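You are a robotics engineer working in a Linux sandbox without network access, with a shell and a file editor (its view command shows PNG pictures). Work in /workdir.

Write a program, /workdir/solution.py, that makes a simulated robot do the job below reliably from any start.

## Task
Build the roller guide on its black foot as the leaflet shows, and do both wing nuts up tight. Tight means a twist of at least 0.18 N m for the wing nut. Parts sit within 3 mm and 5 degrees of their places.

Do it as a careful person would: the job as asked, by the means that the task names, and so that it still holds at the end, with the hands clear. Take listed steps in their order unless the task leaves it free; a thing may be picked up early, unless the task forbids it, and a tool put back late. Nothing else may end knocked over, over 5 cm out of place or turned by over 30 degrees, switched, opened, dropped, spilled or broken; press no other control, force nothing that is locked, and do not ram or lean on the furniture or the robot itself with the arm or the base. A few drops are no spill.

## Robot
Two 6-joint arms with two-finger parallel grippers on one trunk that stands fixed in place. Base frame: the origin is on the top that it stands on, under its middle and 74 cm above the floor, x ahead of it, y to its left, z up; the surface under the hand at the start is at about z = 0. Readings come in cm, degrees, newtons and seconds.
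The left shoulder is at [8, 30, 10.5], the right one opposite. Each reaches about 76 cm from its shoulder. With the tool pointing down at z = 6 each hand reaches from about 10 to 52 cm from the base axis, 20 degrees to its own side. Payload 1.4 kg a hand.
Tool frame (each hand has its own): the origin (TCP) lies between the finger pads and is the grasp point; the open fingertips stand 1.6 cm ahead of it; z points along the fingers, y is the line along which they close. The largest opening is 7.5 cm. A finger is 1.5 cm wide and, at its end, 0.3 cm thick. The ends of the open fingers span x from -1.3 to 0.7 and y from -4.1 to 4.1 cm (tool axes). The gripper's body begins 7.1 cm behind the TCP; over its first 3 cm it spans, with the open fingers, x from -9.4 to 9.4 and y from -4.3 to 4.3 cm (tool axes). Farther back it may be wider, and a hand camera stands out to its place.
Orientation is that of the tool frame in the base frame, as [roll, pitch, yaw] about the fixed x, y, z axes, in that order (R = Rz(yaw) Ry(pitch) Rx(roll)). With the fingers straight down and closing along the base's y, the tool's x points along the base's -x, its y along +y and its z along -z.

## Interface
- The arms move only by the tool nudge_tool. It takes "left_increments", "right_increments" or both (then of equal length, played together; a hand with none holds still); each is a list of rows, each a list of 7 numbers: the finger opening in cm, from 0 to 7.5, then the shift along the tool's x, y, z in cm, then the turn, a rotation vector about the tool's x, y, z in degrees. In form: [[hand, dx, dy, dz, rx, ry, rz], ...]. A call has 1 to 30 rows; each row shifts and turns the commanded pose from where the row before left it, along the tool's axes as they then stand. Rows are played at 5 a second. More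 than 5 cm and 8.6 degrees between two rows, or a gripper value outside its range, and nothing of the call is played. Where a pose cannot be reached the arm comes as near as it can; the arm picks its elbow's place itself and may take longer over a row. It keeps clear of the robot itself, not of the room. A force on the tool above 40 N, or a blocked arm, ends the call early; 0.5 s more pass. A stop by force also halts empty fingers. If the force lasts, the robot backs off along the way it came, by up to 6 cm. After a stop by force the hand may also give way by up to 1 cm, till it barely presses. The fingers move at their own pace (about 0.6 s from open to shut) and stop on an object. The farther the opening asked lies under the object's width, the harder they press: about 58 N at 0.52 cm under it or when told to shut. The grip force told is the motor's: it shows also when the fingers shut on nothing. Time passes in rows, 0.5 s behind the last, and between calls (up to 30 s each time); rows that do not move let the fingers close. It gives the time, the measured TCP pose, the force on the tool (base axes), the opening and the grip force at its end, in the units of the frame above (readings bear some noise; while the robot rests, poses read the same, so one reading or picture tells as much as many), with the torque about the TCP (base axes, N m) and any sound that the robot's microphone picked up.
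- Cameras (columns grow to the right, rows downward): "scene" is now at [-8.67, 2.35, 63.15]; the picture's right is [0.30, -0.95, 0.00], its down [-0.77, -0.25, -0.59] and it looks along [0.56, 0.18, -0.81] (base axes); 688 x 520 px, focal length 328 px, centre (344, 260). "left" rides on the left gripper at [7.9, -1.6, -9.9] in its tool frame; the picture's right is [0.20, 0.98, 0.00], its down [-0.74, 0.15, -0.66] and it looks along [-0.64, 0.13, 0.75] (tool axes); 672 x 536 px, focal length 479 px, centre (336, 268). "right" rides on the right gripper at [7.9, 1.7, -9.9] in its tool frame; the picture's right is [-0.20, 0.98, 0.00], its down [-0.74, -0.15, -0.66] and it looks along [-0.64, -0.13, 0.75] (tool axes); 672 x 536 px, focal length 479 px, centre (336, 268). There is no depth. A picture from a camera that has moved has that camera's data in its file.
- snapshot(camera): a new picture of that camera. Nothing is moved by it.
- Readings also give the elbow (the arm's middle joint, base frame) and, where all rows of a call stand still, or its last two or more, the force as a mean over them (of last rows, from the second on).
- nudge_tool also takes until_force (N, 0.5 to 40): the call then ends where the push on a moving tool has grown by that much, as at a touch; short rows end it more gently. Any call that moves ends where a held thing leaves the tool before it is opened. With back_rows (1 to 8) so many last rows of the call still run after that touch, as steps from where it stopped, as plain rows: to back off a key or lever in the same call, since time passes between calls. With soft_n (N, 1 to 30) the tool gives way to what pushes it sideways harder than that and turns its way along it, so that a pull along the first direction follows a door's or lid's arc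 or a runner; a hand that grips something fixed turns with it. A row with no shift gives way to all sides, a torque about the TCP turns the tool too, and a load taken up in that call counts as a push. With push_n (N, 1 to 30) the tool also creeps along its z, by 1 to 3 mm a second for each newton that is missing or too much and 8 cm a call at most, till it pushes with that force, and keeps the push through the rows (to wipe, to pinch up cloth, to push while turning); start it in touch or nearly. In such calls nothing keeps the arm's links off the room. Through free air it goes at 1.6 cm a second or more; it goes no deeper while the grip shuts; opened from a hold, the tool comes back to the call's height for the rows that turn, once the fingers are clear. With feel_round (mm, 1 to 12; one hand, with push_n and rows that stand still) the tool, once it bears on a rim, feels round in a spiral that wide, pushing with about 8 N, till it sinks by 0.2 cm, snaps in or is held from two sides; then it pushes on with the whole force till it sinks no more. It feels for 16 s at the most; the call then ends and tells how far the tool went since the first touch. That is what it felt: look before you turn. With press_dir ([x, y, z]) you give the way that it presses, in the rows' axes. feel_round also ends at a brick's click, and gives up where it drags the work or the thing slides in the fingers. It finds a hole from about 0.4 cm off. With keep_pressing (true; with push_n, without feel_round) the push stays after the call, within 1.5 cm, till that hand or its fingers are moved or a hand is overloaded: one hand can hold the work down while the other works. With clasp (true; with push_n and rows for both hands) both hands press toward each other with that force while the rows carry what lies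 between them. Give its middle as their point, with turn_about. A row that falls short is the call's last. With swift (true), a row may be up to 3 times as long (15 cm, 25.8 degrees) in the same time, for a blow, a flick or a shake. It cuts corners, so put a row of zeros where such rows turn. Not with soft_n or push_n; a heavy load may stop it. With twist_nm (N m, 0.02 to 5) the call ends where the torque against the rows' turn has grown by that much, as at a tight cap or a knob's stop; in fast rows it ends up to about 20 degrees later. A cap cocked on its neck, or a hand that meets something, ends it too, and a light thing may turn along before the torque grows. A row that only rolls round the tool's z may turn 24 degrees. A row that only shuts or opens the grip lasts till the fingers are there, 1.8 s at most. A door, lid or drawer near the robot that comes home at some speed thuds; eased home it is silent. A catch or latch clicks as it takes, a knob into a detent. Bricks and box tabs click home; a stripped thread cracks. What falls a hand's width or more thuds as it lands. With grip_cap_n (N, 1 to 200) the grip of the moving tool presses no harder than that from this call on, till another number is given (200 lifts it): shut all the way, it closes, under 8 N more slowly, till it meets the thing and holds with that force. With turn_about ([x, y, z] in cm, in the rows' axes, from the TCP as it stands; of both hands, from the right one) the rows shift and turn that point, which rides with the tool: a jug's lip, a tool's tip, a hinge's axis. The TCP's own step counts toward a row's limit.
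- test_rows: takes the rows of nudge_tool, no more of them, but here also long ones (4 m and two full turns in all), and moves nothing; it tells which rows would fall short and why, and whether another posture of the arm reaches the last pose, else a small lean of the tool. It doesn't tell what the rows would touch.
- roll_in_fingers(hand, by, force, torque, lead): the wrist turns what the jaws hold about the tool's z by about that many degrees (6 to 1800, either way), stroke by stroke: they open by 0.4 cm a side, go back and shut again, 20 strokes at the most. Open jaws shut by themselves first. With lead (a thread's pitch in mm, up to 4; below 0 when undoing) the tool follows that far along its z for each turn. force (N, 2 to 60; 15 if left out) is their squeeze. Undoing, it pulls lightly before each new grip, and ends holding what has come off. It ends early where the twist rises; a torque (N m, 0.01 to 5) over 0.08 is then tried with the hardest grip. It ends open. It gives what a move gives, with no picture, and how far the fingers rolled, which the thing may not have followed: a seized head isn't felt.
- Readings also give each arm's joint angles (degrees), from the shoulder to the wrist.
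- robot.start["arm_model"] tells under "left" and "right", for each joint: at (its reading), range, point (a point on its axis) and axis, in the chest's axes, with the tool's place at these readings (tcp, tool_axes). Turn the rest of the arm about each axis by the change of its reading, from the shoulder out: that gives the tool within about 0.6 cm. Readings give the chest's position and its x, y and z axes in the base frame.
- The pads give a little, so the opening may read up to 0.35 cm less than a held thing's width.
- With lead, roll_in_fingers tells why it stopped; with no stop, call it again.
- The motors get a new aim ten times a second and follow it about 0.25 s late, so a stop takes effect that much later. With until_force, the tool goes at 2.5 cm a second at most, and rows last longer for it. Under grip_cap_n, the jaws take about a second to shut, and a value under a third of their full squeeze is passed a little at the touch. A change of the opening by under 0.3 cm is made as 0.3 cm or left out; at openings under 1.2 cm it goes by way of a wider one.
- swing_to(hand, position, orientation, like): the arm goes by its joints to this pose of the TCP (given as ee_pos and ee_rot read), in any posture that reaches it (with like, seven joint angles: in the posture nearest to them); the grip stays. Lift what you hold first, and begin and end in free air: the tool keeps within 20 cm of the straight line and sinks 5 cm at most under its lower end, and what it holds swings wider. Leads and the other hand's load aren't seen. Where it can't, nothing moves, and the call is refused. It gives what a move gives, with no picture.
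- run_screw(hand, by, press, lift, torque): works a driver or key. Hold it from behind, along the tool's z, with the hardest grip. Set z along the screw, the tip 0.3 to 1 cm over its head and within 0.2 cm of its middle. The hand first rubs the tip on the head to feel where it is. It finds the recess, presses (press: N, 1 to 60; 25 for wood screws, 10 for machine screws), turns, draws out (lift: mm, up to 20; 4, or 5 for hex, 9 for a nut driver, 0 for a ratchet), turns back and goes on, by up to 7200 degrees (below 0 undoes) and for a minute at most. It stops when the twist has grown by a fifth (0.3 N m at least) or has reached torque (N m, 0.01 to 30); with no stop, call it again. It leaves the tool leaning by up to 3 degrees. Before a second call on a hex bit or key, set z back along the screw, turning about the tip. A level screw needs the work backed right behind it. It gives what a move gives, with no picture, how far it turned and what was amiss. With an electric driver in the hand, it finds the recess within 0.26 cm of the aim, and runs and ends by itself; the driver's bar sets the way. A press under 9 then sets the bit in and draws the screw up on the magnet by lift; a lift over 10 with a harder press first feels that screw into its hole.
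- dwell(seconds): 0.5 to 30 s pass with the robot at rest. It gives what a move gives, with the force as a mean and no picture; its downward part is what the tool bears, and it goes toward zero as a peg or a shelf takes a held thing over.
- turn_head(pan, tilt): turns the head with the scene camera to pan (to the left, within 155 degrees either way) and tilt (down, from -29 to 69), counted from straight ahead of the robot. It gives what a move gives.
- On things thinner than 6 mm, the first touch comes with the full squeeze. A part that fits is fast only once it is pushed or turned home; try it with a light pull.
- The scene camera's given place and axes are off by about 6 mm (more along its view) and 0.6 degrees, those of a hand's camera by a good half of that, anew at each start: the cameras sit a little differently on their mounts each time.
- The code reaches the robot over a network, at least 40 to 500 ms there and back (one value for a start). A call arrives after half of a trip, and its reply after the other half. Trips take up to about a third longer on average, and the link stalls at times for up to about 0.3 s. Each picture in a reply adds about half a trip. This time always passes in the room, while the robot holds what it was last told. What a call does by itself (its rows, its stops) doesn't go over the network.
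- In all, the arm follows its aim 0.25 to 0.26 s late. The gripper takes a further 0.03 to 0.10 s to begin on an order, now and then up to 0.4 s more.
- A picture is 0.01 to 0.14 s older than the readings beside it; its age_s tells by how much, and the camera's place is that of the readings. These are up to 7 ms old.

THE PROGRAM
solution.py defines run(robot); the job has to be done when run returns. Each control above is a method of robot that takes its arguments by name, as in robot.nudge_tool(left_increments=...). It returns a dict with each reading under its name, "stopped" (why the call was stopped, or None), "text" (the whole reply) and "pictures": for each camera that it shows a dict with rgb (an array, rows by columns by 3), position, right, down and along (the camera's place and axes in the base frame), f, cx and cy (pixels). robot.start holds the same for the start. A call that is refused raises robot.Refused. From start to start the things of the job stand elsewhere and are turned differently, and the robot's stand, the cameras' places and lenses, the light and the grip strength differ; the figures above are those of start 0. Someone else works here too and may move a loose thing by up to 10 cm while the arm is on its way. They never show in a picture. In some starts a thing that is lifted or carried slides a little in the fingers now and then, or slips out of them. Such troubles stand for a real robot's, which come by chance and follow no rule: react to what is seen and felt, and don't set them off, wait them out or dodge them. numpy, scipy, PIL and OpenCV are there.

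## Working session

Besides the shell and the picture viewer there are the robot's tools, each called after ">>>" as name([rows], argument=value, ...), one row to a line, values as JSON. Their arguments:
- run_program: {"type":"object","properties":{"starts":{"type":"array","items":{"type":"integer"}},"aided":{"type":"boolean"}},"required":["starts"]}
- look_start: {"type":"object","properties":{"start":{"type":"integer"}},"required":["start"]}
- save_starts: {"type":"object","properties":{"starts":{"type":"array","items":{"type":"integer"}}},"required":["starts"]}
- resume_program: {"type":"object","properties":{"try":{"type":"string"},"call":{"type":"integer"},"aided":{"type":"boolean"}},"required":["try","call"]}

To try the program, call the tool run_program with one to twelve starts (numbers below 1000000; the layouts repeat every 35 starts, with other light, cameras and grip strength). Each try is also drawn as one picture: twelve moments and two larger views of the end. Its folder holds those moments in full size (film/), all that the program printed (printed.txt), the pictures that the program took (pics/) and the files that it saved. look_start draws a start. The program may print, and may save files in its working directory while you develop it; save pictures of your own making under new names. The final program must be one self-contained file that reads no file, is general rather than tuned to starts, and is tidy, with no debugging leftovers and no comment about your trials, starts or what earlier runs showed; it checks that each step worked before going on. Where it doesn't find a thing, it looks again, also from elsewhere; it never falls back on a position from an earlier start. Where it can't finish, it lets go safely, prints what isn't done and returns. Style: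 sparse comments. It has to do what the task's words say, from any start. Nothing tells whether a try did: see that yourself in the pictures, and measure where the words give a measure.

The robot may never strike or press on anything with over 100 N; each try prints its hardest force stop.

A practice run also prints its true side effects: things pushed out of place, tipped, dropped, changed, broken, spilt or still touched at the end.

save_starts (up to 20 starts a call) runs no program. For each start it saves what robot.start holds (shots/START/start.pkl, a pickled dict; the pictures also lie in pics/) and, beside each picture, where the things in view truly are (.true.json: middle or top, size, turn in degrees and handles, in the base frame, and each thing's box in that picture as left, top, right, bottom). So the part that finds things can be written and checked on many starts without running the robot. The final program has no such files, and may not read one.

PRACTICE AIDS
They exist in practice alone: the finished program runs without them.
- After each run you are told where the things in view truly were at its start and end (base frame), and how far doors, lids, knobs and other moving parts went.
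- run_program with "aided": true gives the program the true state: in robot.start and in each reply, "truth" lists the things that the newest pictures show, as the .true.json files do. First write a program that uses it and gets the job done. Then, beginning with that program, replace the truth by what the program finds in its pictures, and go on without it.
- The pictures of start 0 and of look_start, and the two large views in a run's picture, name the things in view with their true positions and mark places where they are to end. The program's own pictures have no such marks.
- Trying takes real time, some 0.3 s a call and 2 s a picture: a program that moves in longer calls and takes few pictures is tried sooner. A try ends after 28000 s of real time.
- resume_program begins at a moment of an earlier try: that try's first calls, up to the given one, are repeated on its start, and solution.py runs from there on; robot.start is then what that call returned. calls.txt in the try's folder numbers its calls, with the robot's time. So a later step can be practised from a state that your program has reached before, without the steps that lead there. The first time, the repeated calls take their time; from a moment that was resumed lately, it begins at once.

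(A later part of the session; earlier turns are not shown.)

```bash
cd /workdir/dev/src; cat g_space.py i_plan.py j_bench.py
```

```text
# ---------------------------------------------------------------- room to move

HAND = [box((-10.0, 1.2), (-5.2, 5.2), (-12.5, -6.7)), rod(3.6, -20, -9, -4.45, sides=12)]
CAMERA = Solid(list(itertools.product((-1.9, 1.9), (-1.9, 1.9), (-3.0, 0.4))))
STALK = box((0, 7.9), (-2.8, 2.8), (-13.5, -10.0))
ARM_BASE = [box((-3.8, 3.8), (-10, 10), (0, 0.5)), rod(4, 0, 10.5, sides=12)]
POLE = [rod(5.5, 0, 0.8, sides=12), Solid(circle(3.3, 0, sides=12), circle(3.3, 50, -16, sides=12))]
TRUNK = rod(3.2, 0, 55, sides=12).skin(1.5)
SOCKET = np.vstack([solid.skin(1.0) for solid in ARM_BASE])
COLUMN = np.vstack([SOCKET, rod(4.5, 10, 40, sides=12).skin(2.0)])
BACKDROP = np.vstack([Solid(leaflet(0), [(18, y, 0) for y in (-21.4, 21.4)]).skin(1.2),
                      np.mgrid[17:18, -80:81:3, 0:52:3].reshape(3, -1).T])
PAD = np.array([0.05, 0, 1.2])
SNUG = 0.8


def finger_corners(opening):
    return np.vstack([solid.corners + side * opening / 2 * Y for side in FINGERS for solid in FINGERS[side]]
                     + [(0, side * opening / 2, 1.6) for side in FINGERS])


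def hand_corners(arm, opening):
    return np.vstack([finger_corners(opening), apply(arm.nominal_mount, CAMERA.corners)]
                     + [solid.corners for solid in HAND])


def limbs(arm, q):
    """Middles of balls, 5 cm in radius, that cover the upper arm and then the forearm and wrist."""
    chain = arm.chain(q)
    shoulder, elbow, wrist, knuckle = (T[..., None, :3, 3] for T in chain[1:5])
    shares = np.linspace(0, 1, 7)[:, None]
    return np.concatenate([shoulder + shares * (elbow - shoulder), elbow + shares * (wrist - elbow), knuckle,
                           apply(chain[4], -6 * X[None])], -2)


def arm_clouds(arm, q, opening):
    """Clouds of points whose hulls cover an arm from its base plate to its finger tips."""
    tool, balls = arm.true(q), limbs(arm, q)
    ball = 5 * unit(np.array(list(itertools.product((-1, 0, 1), repeat=3))))
    hand = [solid.corners + side * opening / 2 * Y for side in FINGERS for solid in FINGERS[side]]
    hand += [solid.corners for solid in HAND + [STALK]] + [apply(arm.nominal_mount, CAMERA.corners)]
    return ([solid.corners + arm.base * (1, 1, 0) for solid in ARM_BASE] + [apply(tool, points) for points in hand]
            + [np.vstack([a + ball, b + ball]) for a, b in zip(balls, balls[1:])])


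def hand_distance(arm, points, opening, camera_bonus=0.0):
    """Distance from the hand to points in the tool's frame; the fingers may come nearer than the rest."""
    mirrored = points.copy()
    mirrored[..., 1] = np.abs(points[..., 1]) - opening / 2
    camera = np.minimum(CAMERA.distance(apply(inverse(arm.nominal_mount), points)), STALK.distance(points))
    return np.min([solid.distance(mirrored) + 0.65 for solid in FINGERS[1]]
                  + [solid.distance(points) for solid in HAND] + [camera + camera_bonus], 0)


def clearance(arm, q, opening, obstacles):
    """For each posture, the least gap between the arm and the table, itself or the obstacles' points."""
    tools, balls, corners = arm.true(q), limbs(arm, q), hand_corners(arm, opening)
    gaps = apply(tools, corners[corners[:, 2] < -4])[..., 2].min(1)
    gaps = np.minimum(gaps, hand_distance(arm, apply(inverse(tools), balls[:, :5]), opening, 3.0).min(1) - 5.2)
    tall = KDTree(obstacles[obstacles[:, 2] > 8])
    for k, tool in enumerate(tools):
        points = apply(inverse(tool), obstacles)
        points = points[norm(points - (-2, 0, -9)) < 17]
        gaps[k] = hand_distance(arm, points, opening).min(initial=gaps[k])
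        gaps[k] = min(gaps[k], tall.query(balls[k, 4:])[0].min() - 5)
    return gaps


def route(arm, start, goal, opening, obstacles, height=8.0):
    """A joint path to a posture that rises over all that stands on the table."""
    t = np.linspace(0, 1, 41)[1:, None]
    across = np.clip((t - 0.15) / 0.7, 0, 1)
    bump = np.sin(np.pi / 2 * np.clip(np.minimum(t, 1 - t) / 0.25, 0, 1))
    straight = start + (goal - start) * across ** 2 * (3 - 2 * across)
    corners = hand_corners(arm, opening)
    if arm.load:
        corners = np.vstack([corners, apply(arm.load.local(), arm.load.shape.corners)])
    ends = np.array([start, goal])
    places, room = arm.true(ends)[:, :2, 3], clearance(arm, ends, opening, obstacles)
    best, best_margin = straight, -np.inf
    detours = itertools.product((0, 4, 8, 13, 20, 30, 45), (0, 20, 45))
    for lift, fold in sorted(detours, key=lambda detour: detour[0] + 1.2 * detour[1]):
        path = straight + bump * DEG * np.array([0, -lift - 0.8 * fold, fold, -0.5 * fold, 0, 0])
        path = path.clip(np.minimum(arm.low + DEG, ends.min(0)), np.maximum(arm.high - DEG, ends.max(0)))
        tools = arm.true(path)
        away = norm(tools[:, None, :2, 3] - places)
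        wrists = apply(inverse(arm.chain(path)[0]) @ arm.chain(path)[4], np.zeros((1, 3)))[..., 0]
        margin = (apply(tools, corners)[..., 2].min(1) - np.minimum(height, 2.5 * away.min(1))).min()
        margin -= 99 * (wrists.min() < 5)
        if margin > best_margin:
            wanted = np.minimum(1.5, (room - 0.3 + 0.2 * away).min(1))
            margin = min(margin, (clearance(arm, path[::2], opening, obstacles) - wanted[::2]).min())
        if margin > best_margin:
            best, best_margin = path, margin
        if margin >= 0:
            break
    return best, best_margin


# ---------------------------------------------------------------- choosing grasps

# A seat's heights: the top of its pin, the narrow mouth, where the part is let go and where it rests.
Seat = namedtuple("Seat", "kind x top mouth release rest")
SEATS = ([Seat("axle", x, FOOT_TOP, FOOT_TOP, 0.45, 0.4) for x in SOCKETS]
         + [Seat("washer", x, 5.8, 5.8, 4.4, 1.6) for x in SOCKETS]
         + [Seat("bush", x, 5.8, 5.8, 4.0, 1.9) for x in SOCKETS]
         + [Seat("roller", x, 5.8, 4.7, 3.4, 1.9) for x in SOCKETS]
         + [Seat("spacer", x, STUD_TOP, STUD_TOP, 5.0, 1.6) for x in STUDS]
         + [Seat("rail", 0.0, STUD_TOP, STUD_TOP, 4.8, 4.8)]
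         + [Seat("nut", x, STUD_TOP, STUD_TOP, 6.1, 6.0) for x in STUDS])
# For each part: how high on it the pads lie, how much higher for a leaning hand, and its width there.
GRIPS = {"axle": (3.7, 1.0, 0.8), "washer": (0.0, 0, 2.4), "bush": (1.3, 0.9, 1.4), "roller": (1.0, 0.9, 3.2),
         "spacer": (1.6, 1.0, 1.3), "rail": (0.9, 0, 3.0), "nut": (0.55, 0, 1.3)}
OVER_PINS, NUT_OPENING = 7.6, 5.0
SPINS = np.arange(0, 360, 15) * DEG
TILTS = np.r_[-65:45:5, 45:66:2.5] * DEG
STROKE_TILTS = np.array([0, 6, -6, 12, -12]) * DEG
Transfer = namedtuple("Transfer", "cost arm flip grasp width opening goal")
Stroke = namedtuple("Stroke", "ease tilt low high")


def upright(pose):
    return lean(pose) < 45 * DEG


def flips(kind, pose):
    """The frames in which a part looks alike; a lying tube can be stood on either end."""
    if kind not in ROUND or upright(pose):
        return [np.eye(4)]
    return [np.eye(4), frame(SHAPES[kind].corners[:, 2].max() * Z) @ hinge(0, np.pi)]


def grasps(kind, pose, tilt, along):
    """Tool poses in a part's frame that pinch it with level jaws, so far off its axis; and the width."""
    height, higher, width = GRIPS[kind]
    height += higher * np.clip(abs(tilt) / (20 * DEG) - 1.75, 0, 1) * upright(pose)
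    spins = SPINS if kind in ROUND else np.array([0, np.pi])
    if not upright(pose):
        spins = np.arctan2(-pose[2, 1], -pose[2, 0]) + np.array([0, np.pi])
        if kind == "nut":
            height, width = 1.3, 3.2
    tools = pose @ frame((along, 0, height)) @ pointing(spins, tilt) @ frame(-PAD)
    floor = apply(pose, SHAPES[kind].corners)[:, 2].min()
    if kind == "washer" and floor > FOOT_TOP + 0.05:
        floor = 0
    lift = (floor + 0.13 - apply(tools, finger_corners(width))[..., 2].min(1)).clip(0)
    return inverse(pose) @ raised(tools, lift)[lift < 0.65], width


def above(tools, height):
    """Tool poses higher up, and drawn back the more, the more they lean."""
    return frame(height * (Z - 0.25 * tools[..., :3, 2] * (1, 1, 0))) @ tools


def awkwardness(arm, q):
    """A cost for postures that twist the wrist or lie near the end of a joint's range."""
    room = arm.room(q)
    costs = (q[..., 4] / (60 * DEG)) ** 2 + (q[..., 5] / (120 * DEG)) ** 2 + (2 - room / (6 * DEG)).clip(0) ** 2
    return np.where(room > 2.5 * DEG, costs, np.inf)


def cheapest(arm, stages, opening, obstacles, least, doubt=0.0, bound=np.inf):
    """Of several ways, each a row of tool poses, the index and cost of the best. Doubt shuffles them."""
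    best = None
    if stages.size:
        q = arm.reach(stages)
        costs = awkwardness(arm, q).max(1) + doubt * np.random.default_rng(int(100 * doubt)).random(len(q))
        for k in np.argsort(costs):
            if costs[k] >= bound:
                break
            space = clearance(arm, q[k], opening, obstacles).min()
            cost = costs[k] + 1.5 * max(2.2 - space, 0) ** 2
            if space > least and cost < bound:
                best, bound = k, cost
    return best, bound


def seat_poses(foot, seat):
    """The poses in which a part may be let go at its seat."""
    return foot @ standing(seat.x, 0, seat.release) @ hinge(2, SPINS[::12] if seat.kind == "rail" else SPINS)


def putting(goals, grasp):
    """For each goal, the tool's poses at it, part way up and clear of the pins."""
    heights = np.outer(np.maximum(OVER_PINS - goals[:, 2, 3], 2.5) if goals[0, 2, 3] > 0.1 else
                       np.full(len(goals), 4.0), (0, 0.4, 1))
    return raised((goals @ grasp)[:, None], heights)


def turning(arm, foot, x, height, yaws, tilt):
    """The postures that hold a nut at a height on a stud, with the hand at some yaws."""
    place = apply(foot, np.array([(x, 0, height + GRIPS["nut"][0])]))[0]
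    return arm.reach(frame(place) @ pointing(yaws, tilt) @ frame(-PAD))


def plan_stroke(arm, foot, x, obstacles, tilts, least):
    """The tilt with which a hand can give the nut on a stud half a turn, and its least and greatest yaw."""
    stud = apply(foot, x * X[None])[0] - arm.base
    bearing = np.arctan2(stud[1], stud[0])
    yaws, best = bearing + np.arange(-130, 131, 5) * DEG, None
    for tilt in tilts if norm(stud[:2]) < 48 else ():
        q, higher = (turning(arm, foot, x, height, yaws, tilt) for height in (6.2, 7.4))
        ease = np.minimum(arm.room(q), arm.room(higher)) / (8 * DEG)
        ease[ease > 0] = np.minimum(ease[ease > 0], 0.4 + 2 * (clearance(arm, q[ease > 0], NUT_OPENING, obstacles) - SNUG))
        windows = np.lib.stride_tricks.sliding_window_view(ease, 38).min(1).clip(max=0.8)
        k = np.argmax(windows - 0.02 * np.abs(yaws[:len(windows)] + np.pi / 2 - bearing))
        if windows[k] > (best.ease + 0.1 if best else least):
            spare = np.argmin(np.r_[ease[k:], 0] > min(least, 0.3)) - 1
            best = Stroke(windows[k], tilt, yaws[k], yaws[k + spare])
        if best and best.ease > 0.7:
            break
    return best


def best_transfer(arms, kind, pose, goals, obstacles, doubt=0.0, bound=np.inf):
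    """The best way to take a part from a pose to one of its goals, or None.

    Each arm comes with the cost of putting it to work and the tilts that it may use.
    """
    best = None
    least = max(SNUG - doubt / 3, 0.2)
    options = [(switch + (tilt / (40 * DEG)) ** 2 + abs(along) / 2 + 2 * (play < 1), arm, tilt, along, play)
               for arm, switch, tilts in arms for tilt in tilts for play in (1.6, 0.8)
               for along in ((0, 2, -2) if kind == "rail" else (0,))]
    options.sort(key=lambda option: option[0])
    for (cost, arm, tilt, along, play), flip in itertools.product(options, flips(kind, pose)):
        if cost >= bound:
            break
        holds, width = grasps(kind, pose @ flip, tilt, along)
        tools = pose @ flip @ holds
        k, taking = cheapest(arm, np.stack([tools, above(tools, 2), above(tools, 5)], 1), width + play,
                             obstacles[arm], least, doubt, bound - cost)
        if k is not None:
            j, giving = cheapest(arm, putting(goals, holds[k]), width + 1.4, obstacles[arm], least, 0,
                                 bound - cost - taking)
            if j is not None:
                bound = cost + taking + giving
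                best = Transfer(bound, arm, flip, holds[k], width, width + play, goals[j])
    return best


# ---------------------------------------------------------------- the bench

HIGH = np.array([0, -32, 78, 99, 0, 0]) * DEG
PARKED = np.array([115, 10, 60, 90, 0, 0]) * DEG
HEAD_SWEEPS = ([(45, 55), (0, 55), (-45, 55)], [(25, 48), (-20, 48), (70, 62), (-75, 66)])
SURE = 3.0
GOOD = {"nut": 0.5, "leaflet": 0.5}
NUDGE, SHOVE = slack(0.25, 0.01, 0.1, 2), slack(1.2, 0.01, 0.1, 8)
SLIDE = np.array([0.12, 0.12, 0.4, 6 * DEG, 6 * DEG, 2 * DEG])


def good(body, fit):
    return fit.score > GOOD.get(body.kind, 0.6)


def merged(sightings):
    """One sighting for each group that shows the same thing, with the merits added up."""
    groups = []
    for sighting in sorted(sightings, key=lambda s: -s.merit):
        reach = 5.0 if sighting.kind in DECKS else 2.4
        group = next((g for g in groups if TINTS[g[0].kind] == TINTS[sighting.kind]
                      and norm(centre(g[0]) - centre(sighting)) < reach), None)
        group.append(sighting) if group else groups.append([sighting])
    for group in groups:
        parties = ([s for s in group if s.kind == leader.kind and upright(s.pose) == upright(leader.pose)]
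                   for leader in group)
        party = max(parties, key=lambda members: sum(s.merit ** 3 for s in members))
        shift = np.mean([centre(s) for s in party], 0) - centre(party[0])
        yield Sighting(sum(s.merit for s in party), party[0].kind, frame(shift * (1, 1, 0)) @ party[0].pose)


def centre(sighting):
    return apply(sighting.pose, SHAPES[sighting.kind].middle[None])[0]


class Bench:
    """The things on the table as far as they are known, and the ways of looking at them."""

    def __init__(self, robot):
        self.robot, self.belief = robot, Belief()
        self.arms = [Arm(robot, name, self.belief) for name in ("left", "right")]
        self.bodies, self.built, self.calibrated = [], [], []
        self.foot = self.leaflet = None
        self.surveys = 0
        for arm in self.arms:
            jaws = self.add("jaws", np.eye(4), slack(0.02, 0.02, 0.1, 0.1), arm)
            view = View(robot.start["pictures"][arm.name], arm, arm.opening)
            fit = view.measure(jaws, [])
            if fit.score > 0.3:
                self.belief.update(view.relative(jaws), fit)
            self.forget(jaws)

    def add(self, kind, pose, sigmas, holder=None, trust=0.0):
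        self.bodies.append(Body(self.belief, kind, pose, sigmas, holder, trust))
        return self.bodies[-1]

    def forget(self, body):
        for child in [other for other in self.bodies if other.holder is body]:
            self.forget(child)
        if body in self.bodies:
            self.bodies.remove(body)
            self.belief.spare.append(body.part)

    def loose(self):
        """The holders and the parts that are neither built in nor held."""
        kept = [self.foot, self.leaflet] + self.built + [arm.load for arm in self.arms]
        return [body for body in self.bodies if body not in kept]

    def obstacles(self, mover, *ignored):
        points = [TRUNK] + [apply(body.pose(), BACKDROP if body is self.leaflet else body.shape.skin)
                            for body in self.bodies if body not in ignored and body.holder not in self.arms]
        return np.vstack(points + [(SOCKET if arm is mover else COLUMN) + arm.base * (1, 1, 0) for arm in self.arms])

    # ------------------------------------------------------------ moving

    def travel(self, arm, goal, grip=None):
        """Go to a posture, over the things on the table."""
        opening, obstacles = max(arm.opening, grip or 0), self.obstacles(arm)
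        path, margin = route(arm, arm.q, goal, opening, obstacles)
        if margin < -0.3:
            ends = [np.r_[q[0], HIGH[1:]] for q in (arm.q, goal)]
            legs = [route(arm, a, b, opening, obstacles) for a, b in zip([arm.q] + ends, ends + [goal])]
            if min(leg[1] for leg in legs) > margin:
                path, margin = np.vstack([leg[0] for leg in legs]), min(leg[1] for leg in legs)
        if margin < -0.3:
            say('route margin', margin)
        self.move(arm, path, 3.5, grip=grip)

    def move(self, arm, path, pace, **options):
        if not arm.follow(path, pace, **options):
            raise Setback(f"the {arm.name} arm was stopped: {arm.stopped}")

    def rise(self, arm, height, pace=1.5):
        """Lift the hand, drawing it back where it cannot go straight up."""
        start = arm.pose()
        for back in (0, 0.25, 0.6, 1.2):
            way = height * (Z - back * unit((start[:3, 3] - arm.base) * (1, 1, 0)))
            path = arm.line(raised(start, min(height, 2.0)), frame(way) @ start)
            if arm.room(path).min() > min(arm.room(arm.q), 2 * DEG) - DEG:
                break
        else:
            path = arm.sink(PAD, -height)
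        self.move(arm, path, pace)

    def park(self, arm):
        parked = PARKED * (np.sign(arm.base[1]), 1, 1, 1, 1, 1)
        if norm(arm.q - parked) > 10 * DEG:
            high = np.r_[arm.q[0], HIGH[1:]]
            rise = route(arm, arm.q, high, arm.opening, self.obstacles(arm))[0] if self.bodies else high
            self.move(arm, np.vstack([rise, np.r_[parked[0], HIGH[1:]], parked]), 4.0)

    # ------------------------------------------------------------ the scene camera

    def survey(self):
        """Find everything anew, with the arms out of the way."""
        for arm in self.arms:
            self.park(arm)
        pictures = []
        for pan, tilt in HEAD_SWEEPS[self.surveys % 2]:
            self.robot.turn_head(pan=pan, tilt=tilt)
            pictures.append(Picture(self.robot.snapshot(camera="scene")["pictures"]["scene"]))
        self.surveys += 1
        if not self.leaflet:
            self.leaflet = self.add("leaflet", locate_leaflet(pictures), slack(1.2, 0.05, 0.5, 2))
        for body in self.loose():
            self.forget(body)
        tops = [self.table_in(picture) for picture in pictures]
        bigs = [list(filter(self.on_bench, top.big_things())) for top in tops]
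        decks = {s.kind: s for s in sorted(merged(sum(bigs, [])), key=lambda s: s.merit)}.values()
        for deck in decks:
            self.enter(deck._replace(merit=deck.merit / len(tops)), 1.1)
        if not self.foot:
            raise Lost("the foot was not seen")
        parts = []
        for top, own in zip(tops, bigs):
            own = dict(next((s for s in own if s.kind == deck.kind and norm(centre(s) - centre(deck)) < 4), deck)[1:]
                       for deck in decks)
            foot = nearest_twin(own.get("foot", self.foot.pose()), self.foot.pose())
            top.hide([cloud for body in self.built for cloud in clouds(body.kind, foot @ body.local())], 0.9)
            parts += filter(self.on_bench, top.parts(own.items()))
        for part in sorted(merged(parts), key=lambda s: -s.merit):
            self.enter(part._replace(merit=part.merit / len(tops)), 1.1)
        say('survey', *['%s(%.0f,%.0f)%.1f' % (b.kind[:3], *b.middle()[:2], b.trust) for b in self.bodies])

    def table_in(self, picture):
        top = TopView(picture, picture.pose, (-25, -70), (88, 85))
        for arm in self.arms:
            top.hide(arm_clouds(arm, arm.q, arm.opening), 1.2)
        top.hide([solid.corners for solid in POLE], 1.5)
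        top.hide([apply(self.leaflet.pose(), np.array(leaflet(18)))], 1.0)
        return top

    def on_bench(self, sighting):
        place = centre(sighting)
        behind = apply(inverse(self.leaflet.pose()), place[None])[0, 0]
        return -68 < behind < 16 and min(norm(place - arm.base) for arm in self.arms) < 75

    def enter(self, sighting, error):
        """Take a sighting into the list of things."""
        trust, kind, pose = sighting
        if kind == "foot":
            if not self.foot:
                far_end_first = pose if pose[:2, 0] @ (self.arms[0].base - pose[:3, 3])[:2] > 0 else pose @ hinge(2, np.pi)
                self.foot = self.add(kind, far_end_first, slack(error, yaw=4), trust=trust)
            elif not self.foot.trust or norm(centre(sighting) - self.foot.middle()) < 15:
                pose = nearest_twin(pose, self.foot.pose())
                if norm(gap(pose, self.foot.pose()) * (1, 1, 0, 0, 0, 12)) > 3.5:
                    self.foot.reset(pose, slack(1.6, yaw=6))
            return
        for holder in self.bodies:
            nested, nests = NESTS.get(holder.kind, (None, ()))
            for nest in nests if nested == kind and upright(pose) else ():
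                if norm(pose[:3, 3] - apply(holder.pose(), np.array([nest]))[0]) < 2.2 and abs(pose[2, 3] - nest[2]) < 0.1:
                    for twin in [b for b in self.bodies if b.holder is holder and norm(b.local()[:3, 3] - nest) < 1]:
                        self.forget(twin)
                    self.add(kind, frame(nest), slack(0.1, 0.02, 1.0 if kind == "axle" else 0.2), holder, trust)
                    return
        if trust < 0.35 and any(body.trust > trust and norm(apply(body.pose(), body.shape.skin) - centre(sighting)).min()
                                < 1.6 for body in self.loose() if body.kind not in DECKS or pose[2, 3] < 0.75):
            return
        yaw = 30 if kind == "nut" else 12 if not upright(pose) else 0 if kind in ROUND else 5
        body = self.add(kind, pose, slack(error, yaw=yaw), trust=trust)
        if kind in NESTS and sum(part.kind == NESTS[kind][0] for part in self.built) < len(NESTS[kind][1]):
            for nest in NESTS[kind][1]:
                self.enter(Sighting(0.01, NESTS[kind][0], body.pose() @ frame(nest)), error)

    # ------------------------------------------------------------ the hand cameras

    def look(self, arm):
        view = View(self.robot.snapshot(camera=arm.name)["pictures"][arm.name], arm, arm.opening)
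        arm.q = view.q
        return view

    def track(self, view, body, *drifts, wary=False):
        """Learn from a body in a picture; if it fits badly, allow that it has drifted. Gives the fit."""
        fit, drifted = view.measure(body, self.bodies), None
        for drift in drifts:
            if wary or fit.score < 0.75:
                other = view.measure(body, self.bodies, drift)
                if other.score > max(fit.score + 0.07, 0.45) and other.length > 0.6 * fit.length:
                    fit, drifted = other, drift
        before = body.local()
        if fit.score > 0.45 and (body.trust >= SURE or good(body, fit)):
            if drifted is not None:
                body.loosen(drifted)
            self.belief.update(view.relative(body), fit)
            body.trust = SURE
        note(body, fit, before, drifted)
        return fit

    def look_round(self, view, part, radius=13.0):
        """Make sure of the things that stand near a part; the large ones come first."""
        place = part.middle()
        near = [body for body in self.loose() + [self.foot, self.leaflet] if body is not part and (
            body is part.holder or norm(apply(body.pose(), body.shape.skin) - place).min() < radius)]
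        doubtful = []
        for body in sorted(near, key=lambda body: (body is not part.holder, -body.shape.radius)):
            if body.kind in DECKS or body.trust < SURE:
                fit = self.track(view, body, *[NUDGE] * (body.kind in DECKS))
                if body.trust < SURE and fit.share > 0.7 and body.kind in GRIPS and not body.holder:
                    doubtful.append(body)
        return doubtful

    def spot(self, view, place):
        """Enter the loose parts that a hand camera sees around a place."""
        top = TopView(view, view.camera(), place[:2] - 17, place[:2] + 17, view.gripper())
        decks = [(body.kind, body.pose()) for body in self.bodies if body.kind in DECKS]
        top.hide([apply(self.leaflet.pose(), np.array(leaflet(18)))], 1.0)
        top.hide([solid.corners + arm.base * (1, 1, 0) for arm in self.arms for solid in ARM_BASE] + [POLE[0].corners], 1.0)
        top.hide([cloud for body in self.built for cloud in clouds(body.kind, body.pose())], 0.3)
        for sighting in filter(self.on_bench, top.parts(decks)):
            twins = [body for body in self.loose() if TINTS[body.kind] == TINTS[sighting.kind]
                     and norm(body.middle() - centre(sighting)) < 2.8]
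            if all(twin.trust < SURE for twin in twins):
                for twin in twins:
                    self.forget(twin)
                say('spotted', sighting.kind, centre(sighting), sighting.merit)
                self.enter(sighting._replace(merit=1 + sighting.merit), 0.7)

    def viewpoints(self, arm, place, count):
        """Postures, unlike one another, from which the hand camera sees a place."""
        bearing = np.arctan2(*(place - arm.base)[1::-1])
        yaw, pitch, distance = np.array(list(itertools.product(
            (0, 45, -45, 80, -80), (10, 0, 25, 40, 55, -15, -30), (24, 20, 29)))).T
        sight = unit(arm.nominal_mount[:3, 2] + 0.3 * Z + 0.1 * X)
        q = arm.reach(frame(place) @ pointing(bearing + yaw * DEG, pitch * DEG)
                      @ frame(-arm.nominal_mount[:3, 3] - np.outer(distance, sight)))
        free = (arm.room(q) > 4 * DEG) & (apply(arm.true(q), hand_corners(arm, OPEN))[..., 2].min(1) > 8.5)
        space = np.zeros(len(q))
        space[free] = clearance(arm, q[free], OPEN, self.obstacles(arm))
        costs = np.abs(pitch) / 90 + (distance > 25) * 0.4 + (pitch < 0) * 0.5 + 2 * (3.2 - space).clip(0)
        q, costs, chosen = q[space > 1.6], costs[space > 1.6], []
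        for _ in range(min(count, len(q))):
            apart = np.min([norm(q - other) for other in chosen], 0) if chosen else -awkwardness(arm, q)
            chosen.append(q[np.argmax(apart - costs - 99 * (apart == 0) * bool(chosen))])
        for _ in range(len(chosen)):
            yield chosen.pop(int(np.argmin(norm(np.array(chosen) - arm.q)) if _ else 0))

    def ready(self, arm, part):
        """Clear the way for an arm; at its first use, learn its errors by looking at a thing from all round."""
        for other in self.arms:
            if other is not arm:
                self.park(other)
        if arm not in self.calibrated:
            mark = self.foot if norm(self.foot.middle() - arm.base) < 56 else part
            seen = 0
            for q in self.viewpoints(arm, mark.middle() * (1, 1, 0.5), 7):
                self.travel(arm, q, OPEN)
                view = self.look(arm)
                seen += good(mark, self.track(view, mark, SHOVE))
            if seen < 3:
                raise Lost(f"the {mark.kind} is not where it was seen")
            self.calibrated.append(arm)
```

```bash
cd /workdir/dev/src; cat k_job.py; cat ../debug.py
```

```text
# ---------------------------------------------------------------- moving parts about

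class Handler(Bench):
    """Takes parts up and sets them down."""

    def __init__(self, robot):
        super().__init__(robot)
        self.stale, self.doubt = True, 0.0

    def recover(self):
        """Get the hands up out of whatever they were doing."""
        for arm in self.arms:
            if arm.load and not self.holds(arm):
                self.forget(arm.load)
                arm.load, self.stale = None, True
            if not arm.load and arm.grip == 0:
                arm.relax()
                arm.set_grip(min(arm.opening + 1.4, OPEN))
            lowest = arm.pose()[2, 3] - (5.5 if arm.load else 1.6)
            if lowest < OVER_PINS - 1:
                self.rise(arm, min(OVER_PINS - lowest, 6.0))

    def holds(self, arm):
        return arm.opening > max(arm.load.width - 0.42, 0.3)

    def candidate(self, kind):
        """The part to go for: a sure and near one, or failing that a thing of its colour."""
        for wanted in (lambda body: body.kind == kind,
                       lambda body: TINTS[body.kind] == TINTS[kind] and body.trust < 0.6 and not body.holder):
            parts = [body for body in self.loose() if wanted(body) and body.failures < 3]
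            if parts:
                return min(parts, key=lambda body: norm(body.middle() - self.arms[0].base) / 100
                           - min(body.trust, 0.3) * 4 + body.failures)
        raise Lost(f"no {kind} was seen")

    def choices(self):
        """The arms, each with the cost of putting it to work."""
        return [(arm, 0.7 * (arm not in self.calibrated) + 0.8 * (abs(arm.q[0]) > 110 * DEG)) for arm in self.arms]

    def stroke(self, arm, foot, x, tilts=STROKE_TILTS, least=0.4):
        return plan_stroke(arm, foot, x, self.obstacles(arm, self.foot, *self.built), tilts, least)

    def plan(self, part, seat):
        """How to take a part to its seat, or else to a free place from which that can be done."""
        obstacles, foot = {arm: self.obstacles(arm, part) for arm in self.arms}, self.foot.pose()
        takers = fitters = [(arm, cost, TILTS) for arm, cost in self.choices()]
        if seat.kind == "nut":
            strokes = {arm: self.stroke(arm, foot, seat.x, least=0.3) for arm in self.arms}
            fitters = [(arm, cost, [strokes[arm].tilt]) for arm, cost in self.choices() if strokes[arm]]
        goals = seat_poses(foot, seat)
        direct = best_transfer(fitters, part.kind, part.pose(), goals, obstacles, self.doubt)
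        if direct or part.kind == "axle":
            return direct
        for spot in self.free_places(part, [fitter[0] for fitter in fitters]):
            yaws, twins = ([0], SPINS) if part.kind in ROUND else (SPINS[:12:2], SPINS[::12])
            poses = [pose @ hinge(2, twins) for pose in spot @ hinge(2, yaws)
                     if best_transfer(fitters, part.kind, pose, goals, obstacles, bound=5.5)]
            relay = poses and best_transfer(takers, part.kind, part.pose(), np.concatenate(poses), obstacles, self.doubt)
            if relay:
                return relay

    def free_places(self, part, fitters):
        """Some free places on the table, handy both from a part and for the arms that would fit it."""
        known = [body.middle() for body in self.bodies] + [arm.base for arm in self.arms]
        hull = ConvexHull(np.array(known)[:, :2]).equations
        places = np.mgrid[8:56:2.5, -40:50:2.5, 0:1].reshape(3, -1).T
        room = KDTree(self.obstacles(None, part) * (1, 1, 0)).query(places)[0] - part.shape.radius
        free = (room > 2.0) & ((places[:, :2] @ hull[:, :2].T + hull[:, 2]).max(1) < -2)
        taker = min(self.arms, key=lambda arm: norm(part.middle() - arm.base))
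        for arm in fitters:
            reach = [norm((places - one.base)[:, :2]) for one in (arm, taker)]
            costs = (np.abs(reach[0] - 31) - 6).clip(0) + 0.7 * (reach[1] - 38).clip(0) + 1.5 * (6 - room).clip(0)
            costs = np.where(free, costs + 0.1 * norm(places - part.middle()), np.inf)
            for _ in range(4):
                k = costs.argmin()
                if costs[k] < np.inf:
                    yield standing(*places[k], np.arctan2(*(places[k] - arm.base)[1::-1]))
                    costs[norm(places - places[k]) < 6] = np.inf

    def fetch(self, seat):
        """Take up a part for a seat, or move one nearer."""
        part = self.candidate(seat.kind)
        part.failures += 1
        transfer = self.plan(part, seat) if part.kind == seat.kind else None
        say('plan', part.kind, part.middle(), *show(transfer))
        for _ in range(4):
            arm = transfer.arm if transfer else min(self.arms, key=lambda arm: norm(part.middle() - arm.base))
            self.ready(arm, part)
            if transfer:
                self.hover(part, transfer)
            else:
                for q in self.viewpoints(arm, part.middle(), 1):
                    self.travel(arm, q, OPEN)
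            part = self.inspect(arm, part, seat.kind)
            transfer = self.plan(part, seat)
            say('replan', *show(transfer))
            if not transfer:
                raise Setback(f"no way to take the {part.kind}")
            step = gap(above(part.pose() @ transfer.flip @ transfer.grasp, 5), arm.pose())
            if transfer.arm is arm and norm(step[:3]) < 2.5 and norm(step[3:]) < 20 * DEG:
                break
        else:
            raise Setback(f"the {part.kind} could not be approached")
        part.reframe(transfer.flip)
        self.clasp(part, transfer)
        self.lift(part, transfer)
        if transfer.goal[2, 3] < 0.1:
            self.set_down(arm, transfer.goal)

    def hover(self, part, transfer):
        goal = transfer.arm.reach(above(part.pose() @ transfer.flip @ transfer.grasp, 5))
        self.travel(transfer.arm, goal, transfer.opening)

    def inspect(self, arm, part, kind):
        """Make sure of a part under the hand, or find one of the wanted kind nearby."""
        view, place = self.look(arm), part.middle()
        doubtful = self.look_round(view, part)
        found = good(part, self.track(view, part, NUDGE if part.holder else SHOVE))
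        if not found and part.holder and part.holder.trust < SURE:
            raise Lost(f"the {part.holder.kind} is not where it was seen")
        for body in doubtful + [part] * (not found):
            self.forget(body)
        if doubtful or not found:
            self.spot(view, place)
        if found and part.kind == kind:
            return part
        for other in sorted(self.loose(), key=lambda body: norm(body.middle() - place)):
            if other.kind == kind and 1 <= other.trust < SURE and good(other, self.track(view, other)):
                return other
        raise Setback(f"no {kind} where one was expected")

    def clasp(self, part, transfer):
        """Go down round a part and shut the fingers on it."""
        def tool():
            return part.pose() @ transfer.grasp

        arm = transfer.arm
        self.move(arm, arm.line(above(tool(), 2.5), tool()), 1.2, grip=transfer.opening)
        for again in (True, True, False):
            if self.track(self.look(arm), part, NUDGE, SHOVE).score < 0.35:
                raise Setback(f"the {part.kind} is not between the fingers")
            miss = (arm.pose() - tool())[:3, 3]
            say('at grasp', gap(arm.pose(), tool())[:3] * 10)
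            if not again or norm(miss / (0.35, 0.35, 0.22)) < 1:
                break
            self.move(arm, arm.line(raised(tool(), 1.0 + norm(miss)), frame(-0.5 * unit(miss) * min(norm(miss), 0.4)) @ tool()), 0.8)
        arm.set_grip(0)
        say('shut', arm.opening, arm.force)
        if not -0.45 < arm.opening - transfer.width < (0.9 if part.kind == "rail" else 0.25):
            raise Lost(f"the fingers did not close on the {part.kind}")

    def lift(self, part, transfer):
        arm = transfer.arm
        part.hand_to(arm)
        arm.load, part.width = part, min(transfer.width, arm.opening + 0.15)
        pinched = apply(part.local() @ transfer.grasp, PAD[None])[0]
        part.origin = frame(-pinched[1] * Y) @ part.origin
        part.loosen([0.1, 0.1, 0.05, 2 * DEG, 2 * DEG, 0 if part.kind in ROUND else 3 * DEG])
        self.rise(arm, 4)
        self.check_load(arm, self.look(arm))
        say('in hand', gap(part.local(), inverse(transfer.grasp)) * [10, 10, 10, 57.3, 57.3, 57.3])

    def check_load(self, arm, view):
        if not self.holds(arm):
            raise Lost(f"the {arm.load.kind} slipped out")
        if self.track(view, arm.load, SLIDE, wary=True).score < 0.5:
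            self.track(view, arm.load, 3 * SLIDE)

    def let_go(self, arm, pose, sigmas, holder=None):
        part, arm.load = arm.load, None
        arm.set_grip(arm.opening + 1.5)
        part.reset(pose, sigmas, holder)
        return part

    def set_down(self, arm, goal):
        part = arm.load
        self.travel(arm, arm.reach(raised(goal, 4) @ inverse(part.local())))
        view = self.look(arm)
        self.check_load(arm, view)
        self.look_round(view, part)
        self.move(arm, arm.line(*(raised(goal, z) @ inverse(part.local()) for z in (1.0, -0.2))), 0.6)
        say('set down', part.pose()[:3, 3], arm.force)
        self.let_go(arm, frame(part.pose()[:3, 3] * (1, 1, 0) + goal[2, 3] * Z, goal[:3, :3]),
                    slack(0.3, yaw=0 if part.kind in ROUND and upright(goal) else 6))
        part.failures = -1
        self.rise(arm, 4)

    def put_aside(self, arm):
        """Set a held part down wherever there is room."""
        part, obstacles = arm.load, self.obstacles(arm)
        for spot, (rest, _) in itertools.product(self.free_places(part, [arm]), postures(part.kind)):
            rolls = SPINS if part.kind in ROUND and not upright(rest) else np.zeros(1)
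            goals = (spot @ hinge(2, SPINS)[:, None] @ rest @ hinge(2, rolls)).reshape(-1, 4, 4)
            tools = goals @ inverse(part.local())
            free = apply(tools, finger_corners(part.width))[..., 2].min(1) > -0.2
            k, _ = cheapest(arm, raised(tools[free, None], np.array([0, 4])), part.width + 1.4, obstacles, 0.1)
            if k is not None:
                return self.set_down(arm, goals[free][k])
        raise Setback(f"no room to set the {part.kind} down")


# ---------------------------------------------------------------- the job

PATIENCE = 5
OFFSETS = np.array([(0, 0), (0, 0), (0.17, 0), (-0.17, 0), (0, 0.17), (0, -0.17)])
PRESS, TWIST = 20.0, 0.55


class Job(Handler):
    def __init__(self, robot):
        super().__init__(robot)
        self.untested = []

    def vacant(self):
        return [seat for seat in SEATS if seat not in [part.seat for part in self.built]]

    def build(self):
        """Work till all is done; after a setback, begin the step anew and a little differently."""
        setbacks = 0
        for _ in range(120):
            try:
                if setbacks:
                    self.recover()
                if self.stale:
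                    self.survey()
                    self.stale = False
                if not self.step():
                    return
                setbacks = 0
                keep(self)
            except (Setback, self.robot.Refused) as setback:
                say('SETBACK', setback)
                setbacks += 1
                self.stale |= isinstance(setback, Lost)
                if setbacks > PATIENCE:
                    raise
            self.doubt = 0.6 * setbacks
        raise Setback("too many setbacks")

    def step(self):
        """Do the next thing. False when nothing is left."""
        seat = next(iter(self.vacant()), None)
        holder = next((arm for arm in self.arms if arm.load), None)
        if holder:
            self.insert(holder, seat)
        elif self.untested and not self.untested[-1].tight:
            self.screw(self.untested[-1])
        elif seat:
            if seat.kind == "nut":
                self.make_room()
            self.fetch(seat)
            holder = next((arm for arm in self.arms if arm.load), None)
            if holder:
                self.insert(holder, seat)
        elif self.untested:
            self.screw(self.untested[0])
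        else:
            return False
        return True

    def stand_clear(self):
        self.recover()
        for arm in self.arms:
            if arm.load:
                self.put_aside(arm)
            self.park(arm)

    def check_foot(self, view):
        self.foot.loosen(slack(0.02, 0, 0, 0.1))
        if self.track(view, self.foot, NUDGE, SHOVE).score < 0.45:
            raise Lost("the foot is not where it was")

    def pins(self, seat):
        """The axle that a seat's part must go over, if any."""
        return [part for part in self.built if part.kind == "axle" and part.seat.x == seat.x and seat.kind != "rail"]

    def seat_pose(self, seat, spin, height):
        """The pose of a part on its way to its seat, in line with the axle if there is one."""
        x, y = next((apply(pin.local(), (seat.mouth - 0.6) * Z[None])[0, :2] for pin in self.pins(seat)), (seat.x, 0))
        return self.foot.pose() @ standing(x, y, height, spin)

    def spin_for(self, arm, seat):
        """How the held part is best turned as it goes to its seat, or None."""
        part, foot = arm.load, self.foot.pose()
        grasp = inverse(part.local())
        if seat.kind == "nut":
            stroke = self.stroke(arm, foot, seat.x, [tool_pitch(grasp)], 0.15)
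            return stroke and stroke.low + np.pi - tool_yaw(grasp) - heading(foot)
        goals = seat_poses(foot, seat)
        k, _ = cheapest(arm, putting(goals, grasp), part.width + 1.4, self.obstacles(arm), 0.1, self.doubt)
        return None if k is None else heading(inverse(foot) @ goals[k])

    def insert(self, arm, seat):
        part, spin = arm.load, self.spin_for(arm, seat)
        part.failures += 1
        if spin is None or part.failures > 4:
            self.put_aside(arm)
            raise Setback(f"the {part.kind} has to be taken anew")

        def tool(height):
            return self.seat_pose(seat, spin, height) @ inverse(part.local())

        def check():
            view = self.look(arm)
            self.check_load(arm, view)
            self.check_foot(view)
            for pin in self.pins(seat):
                self.track(view, pin)
            say('   miss', self.miss(part, seat))

        def place():
            return (inverse(self.seat_pose(seat, spin, 0)) @ part.pose())[:3, 3]

        for pin in self.pins(seat):
            pin.loosen(slack(0.01, 0, 0.8))
        self.travel(arm, arm.reach(tool(max(seat.top + 1.8, OVER_PINS))))
        check()
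        holes = np.array([(x, 0, 0) for x in (STUDS if seat.kind == "rail" else (0,))])
        for offset in OFFSETS:
            self.move(arm, arm.line(tool(seat.top + 1.0), tool(seat.top + 0.35)), 1.0)
            check()
            goals = apply(self.seat_pose(seat, spin, seat.mouth), holes) + np.r_[offset, 0] @ turn(-tool_yaw(arm.pose()) * Z)
            say('aim', *arm.aim_at(apply(part.local(), holes), goals, 0.06))
            self.move(arm, arm.sink(part.local()[:3, 3], place()[2] - max(seat.mouth - 0.75, seat.release)), 0.2)
            say('sunk', self.miss(part, seat), arm.force)
            if seat.kind == "nut":
                return self.start_nut(arm, seat)
            if place()[2] < seat.mouth - 0.3:
                self.move(arm, arm.line(tool(seat.release)), 0.3)
                check()
                if place()[2] < seat.release + 0.35 and norm(place()[:2]) < 0.4:
                    break
                self.move(arm, arm.line(raised(arm.pose(), seat.top + 0.5 - place()[2])), 0.8)
        else:
            raise Setback(f"the {part.kind} did not go on")
        self.leave(arm, seat, inverse(self.foot.pose()) @ self.seat_pose(seat, spin, seat.rest),
                   slack(0.06, 0.03, 1.2 if seat.kind == "axle" else 0.5, 0.5 * (seat.kind == "rail")))
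        self.rise(arm, 4)
        self.confirm(arm, part)

    def leave(self, arm, seat, pose, sigmas):
        part = self.let_go(arm, pose, sigmas, self.foot)
        part.seat = seat
        self.built.append(part)

    def confirm(self, arm, part):
        """See that a part has come to rest at its seat; one that hangs higher up is loose again."""
        others = self.viewpoints(arm, part.middle(), 2)
        while True:
            view = self.look(arm)
            self.check_foot(view)
            fit = self.track(view, part, slack(0.05, 1.3, 3))
            truly(self, part)
            if fit.score > 0.5 and abs(part.local()[2, 3] - part.seat.rest) < 0.3:
                return
            q = next(others, None)
            if q is None:
                self.built.remove(part)
                raise (Setback if fit.score > 0.5 else Lost)(f"the {part.kind} is not at its seat")
            self.travel(arm, q, OPEN)

    # ------------------------------------------------------------ wing nuts

    def workable(self, foot, least):
        return all(any(self.stroke(arm, foot, x, least=least) for arm in self.arms) for x in STUDS)

    def make_room(self):
        """Where a nut could not be turned, slide the foot by its rail to the nearest place where both can."""
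        foot, rail = self.foot.pose(), next(part for part in self.built if part.kind == "rail")
        if self.workable(foot, 0.4):
            return
        around = self.obstacles(None, self.foot, *self.built)
        around = around[(around[:, 2] < 8) & (norm(around - foot[:3, 3]) < 32)]
        obstacles = {arm: self.obstacles(arm, self.foot, *self.built) for arm in self.arms}
        moves = np.mgrid[-18:19:1.5, -18:19:1.5, 0:1, 0:1, 0:1, -45 * DEG:46 * DEG:15 * DEG].reshape(6, -1).T
        studs = apply(foot @ small(moves), np.outer(STUDS, X))
        reach = np.min([np.abs(norm((studs - arm.base)[..., :2]) - 29) for arm in self.arms], 0)
        moves = moves[np.all((reach < 11) & (norm(studs) > 17), 1)]
        for move in sorted(moves, key=lambda move: norm(move * (1, 1, 0, 0, 0, 10))):
            way = foot @ small(np.outer(np.linspace(0, 1, 9), move))
            gaps = (np.abs(apply(inverse(way), around)[..., :2]) - (9, 4)).max(2).min(1, initial=9)
            if gaps.min() > min(gaps[0] - 0.1, 1.5) and self.workable(way[-1], 0.7):
                transfer = best_transfer([(*choice, TILTS) for choice in self.choices()], "rail", rail.pose(),
                                         way[-1:] @ rail.local(), obstacles, self.doubt)
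                if transfer:
                    return self.slide(rail, transfer, way)
        raise Lost("there is no room to turn the nuts")

    def slide(self, rail, transfer, way):
        arm = transfer.arm
        say('slide', way[0, :2, 3], way[-1, :2, 3], (heading(way[-1]) - heading(way[0])) / DEG, *show(transfer))
        self.ready(arm, rail)
        self.hover(rail, transfer)
        self.check_foot(self.look(arm))
        self.clasp(rail, transfer)
        grasp = inverse(self.foot.pose()) @ arm.pose()
        try:
            self.move(arm, arm.line(*raised(way[1:], -0.3) @ grasp), 0.6)
        finally:
            foot = arm.pose() @ inverse(grasp)
            self.foot.reset(standing(*foot[:2, 3], 0, heading(foot)), slack(0.4, yaw=3))
        self.recover()
        self.confirm(arm, rail)

    def start_nut(self, arm, seat):
        """Give a nut that has been set on its stud its first half turn."""
        nut = arm.load
        spin = heading(inverse(self.foot.pose()) @ nut.pose())
        poses = self.foot.pose() @ standing(seat.x, 0, 6.25) @ hinge(2, spin - np.linspace(0, np.pi, 27)[1:])
        if not arm.play(arm.lead(arm.reach(poses @ inverse(nut.local())))):
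            raise Setback(f"the {arm.name} arm was stopped: {arm.stopped}")
        say('started', self.miss(nut, seat), arm.force, arm.torque)
        self.leave(arm, seat, standing(seat.x, 0, 6.45, heading(inverse(self.foot.pose()) @ nut.pose())),
                   slack(0.03, 0.12, 1.0, 8))
        nut.turned, nut.tight = np.pi, False
        self.untested.append(nut)

    def screw(self, nut):
        """Turn a nut down half a turn at a time, till it is tight. If it moved much, both are tried again."""
        x, turned = nut.seat.x, nut.turned
        strokes = [(cost, arm, self.stroke(arm, self.foot.pose(), x, least=0.2)) for arm, cost in self.choices()]
        strokes = [(cost - stroke.ease, arm, stroke) for cost, arm, stroke in strokes if stroke]
        if not strokes:
            self.make_room()
            raise Setback("the nut could not be turned where it was")
        _, arm, stroke = min(strokes, key=lambda entry: entry[0])
        self.ready(arm, nut)
        for _ in range(24):
            if self.half_turn(arm, nut, stroke):
                break
        else:
            raise Setback("the nut does not get tight")
        self.rise(arm, 2.5)
        nut.tight = True
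        self.untested.remove(nut)
        if nut.turned - turned > 70 * DEG:
            self.untested = [part for part in self.built if part.kind == "nut" and part is not nut] + [nut]

    def half_turn(self, arm, nut, stroke):
        """Take a nut by its wings and turn it as far as the wrist goes. True if it got tight."""
        def way(height, yaws):
            return turning(arm, self.foot.pose(), nut.seat.x, height, np.asarray(yaws), stroke.tilt)

        def start():
            return min(stroke.low + 25 * DEG + (heading(nut.pose()) - stroke.low - 25 * DEG) % np.pi, stroke.high)

        def yaw():
            return stroke.low + np.pi / 2 + wrap(tool_yaw(arm.pose()) - stroke.low - np.pi / 2)

        height = max(nut.local()[2, 3], 6.0) + 0.15
        if norm(apply(arm.pose(), PAD[None])[0] - nut.middle()) > 1.5:
            self.travel(arm, way(height + 2.0, start()), NUT_OPENING)
            self.check_foot(self.look(arm))
        elif arm.grip != NUT_OPENING:
            arm.set_grip(NUT_OPENING)
        self.move(arm, way(height + 0.5, np.linspace(yaw(), start(), 20)), 3.0)
        view = self.look(arm)
        self.check_foot(view)
        self.track(view, nut, slack(0.02, 0.15, 1, 20))
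        truly(self, nut)
        self.move(arm, way(height, [start()]), 0.4)
        arm.set_grip(0)
        say('stroke %.1f' % (nut.turned / np.pi), 'z', nut.local()[2, 3], 'from', (start() - stroke.low) / DEG, 'w', arm.opening,
            'pad', apply(inverse(self.foot.pose()) @ arm.pose(), PAD[None])[0] - (nut.seat.x, 0, 0))
        if arm.opening < 0.8:
            self.built.remove(nut)
            self.untested.remove(nut)
            raise Lost("the nut is not on its stud")
        before, foot, tight = yaw(), heading(self.foot.pose()), False
        if nut.turned > 8.5 * np.pi or nut.local()[2, 3] < 6.12:
            tight = self.tighten(arm, way(height, np.arange(before, stroke.low - DEG, -4 * DEG)))
        else:
            arm.play(arm.lead(way(height - 0.1, np.linspace(before, stroke.low, int((before - stroke.low) / (7 * DEG)) + 2)[1:])))
            say('   wound', arm.force, arm.torque)
        angle = before - yaw() - wrap(foot - heading(self.foot.pose()))
        nut.turned += angle
        nut.origin = nut.origin @ standing(0, 0, -0.05 * angle / np.pi * (not tight), -angle)
        nut.loosen(slack(0.005, 0.01, 0.1, 5))
        self.foot.loosen(slack(0.08, 0, 0, 0.8))
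        arm.set_grip(NUT_OPENING)
        return tight

    def tighten(self, arm, path):
        """Turn by small steps, pressing the foot down so that it does not turn along. True at full twist."""
        aims, log, tight = path + arm.pushing(path, PAD, PRESS), [], False
        for rows in np.array_split(aims, (len(aims) + 3) // 4):
            if not arm.play(rows):
                raise Setback(f"the {arm.name} arm was stopped: {arm.stopped}")
            twist = arm.torque[2]
            log.append('%.2f' % twist)
            if twist > 0.35:
                before = heading(self.foot.pose())
                self.track(self.look(arm), self.foot, NUDGE, SHOVE, wary=True)
                log.append('(%.1f)' % (wrap(before - heading(self.foot.pose())) / DEG))
                tight = twist > TWIST or wrap(before - heading(self.foot.pose())) > 3 * DEG
                if tight:
                    break
        say('   tight' if tight else '   gentle', *log, arm.force)
        arm.relax()
        return tight


def run(robot):
    job = Job(robot)
    for stage in (job.build, job.stand_clear):
        try:
            stage()
        except (Setback, robot.Refused) as setback:
            print("Gave up:", setback)
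    left = [f"fit a {seat.kind}" for seat in job.vacant()] + ["make sure that a nut is tight"] * len(job.untested)
    print("Not done: " + ", ".join(left) if left else "The guide is built and both nuts are tight.")
def note(body, fit, before, drifted):
    d = gap(body.local(), before)
    say('   see', '%s %.2f/%d/%.1f' % (body.kind, fit.score, fit.length, fit.surprise), np.r_[d[:3] * 10, d[3:] / DEG].round(1), 'DRIFT %.2f' % drifted[0] if drifted is not None else '')
def show(t):
    return ['none'] if not t else [t.arm.name, 'cost %.1f tilt %.0f' % (t.cost, np.arccos(-t.grasp[2, 2]) / DEG), 'goal', t.goal[:3, 3]]
NAMES = {'guide foot': 'foot', 'steel axle': 'axle', 'thrust washer': 'washer', 'bronze bush': 'bush', 'guide roller': 'roller', 'spacer': 'spacer', 'top rail': 'rail', 'wing nut': 'nut'}
def truly(job, part):
    T = PROXY.truth or []
    f = [t for t in T if t['name'] == 'guide foot']
    if f:
        F = standing(*f[0]['centre'][:2], 0, f[0]['yaw'] * DEG); F = nearest_twin(F, job.foot.pose())
        c = [(apply(inverse(F), np.array([t['centre']]))[0], t) for t in T if NAMES.get(t['name']) == part.kind]
        c = [(p, t) for p, t in c if norm(p[:2] - part.local()[:2, 3]) < 2.5]
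        say('TRUE', part.kind, *['%s tilt %s yaw %s' % (p.round(2), t['tilt'], t['yaw']) for p, t in c], 'foot', f[0]['centre'][:2], f[0]['yaw'])
def _miss(job, b, seat):
    P = inverse(job.seat_pose(seat, 0, 0)) @ b.pose(); return np.r_[P[:3, 3] * 10, P[:2, 2] / DEG].round(1)
Job.miss = _miss
```

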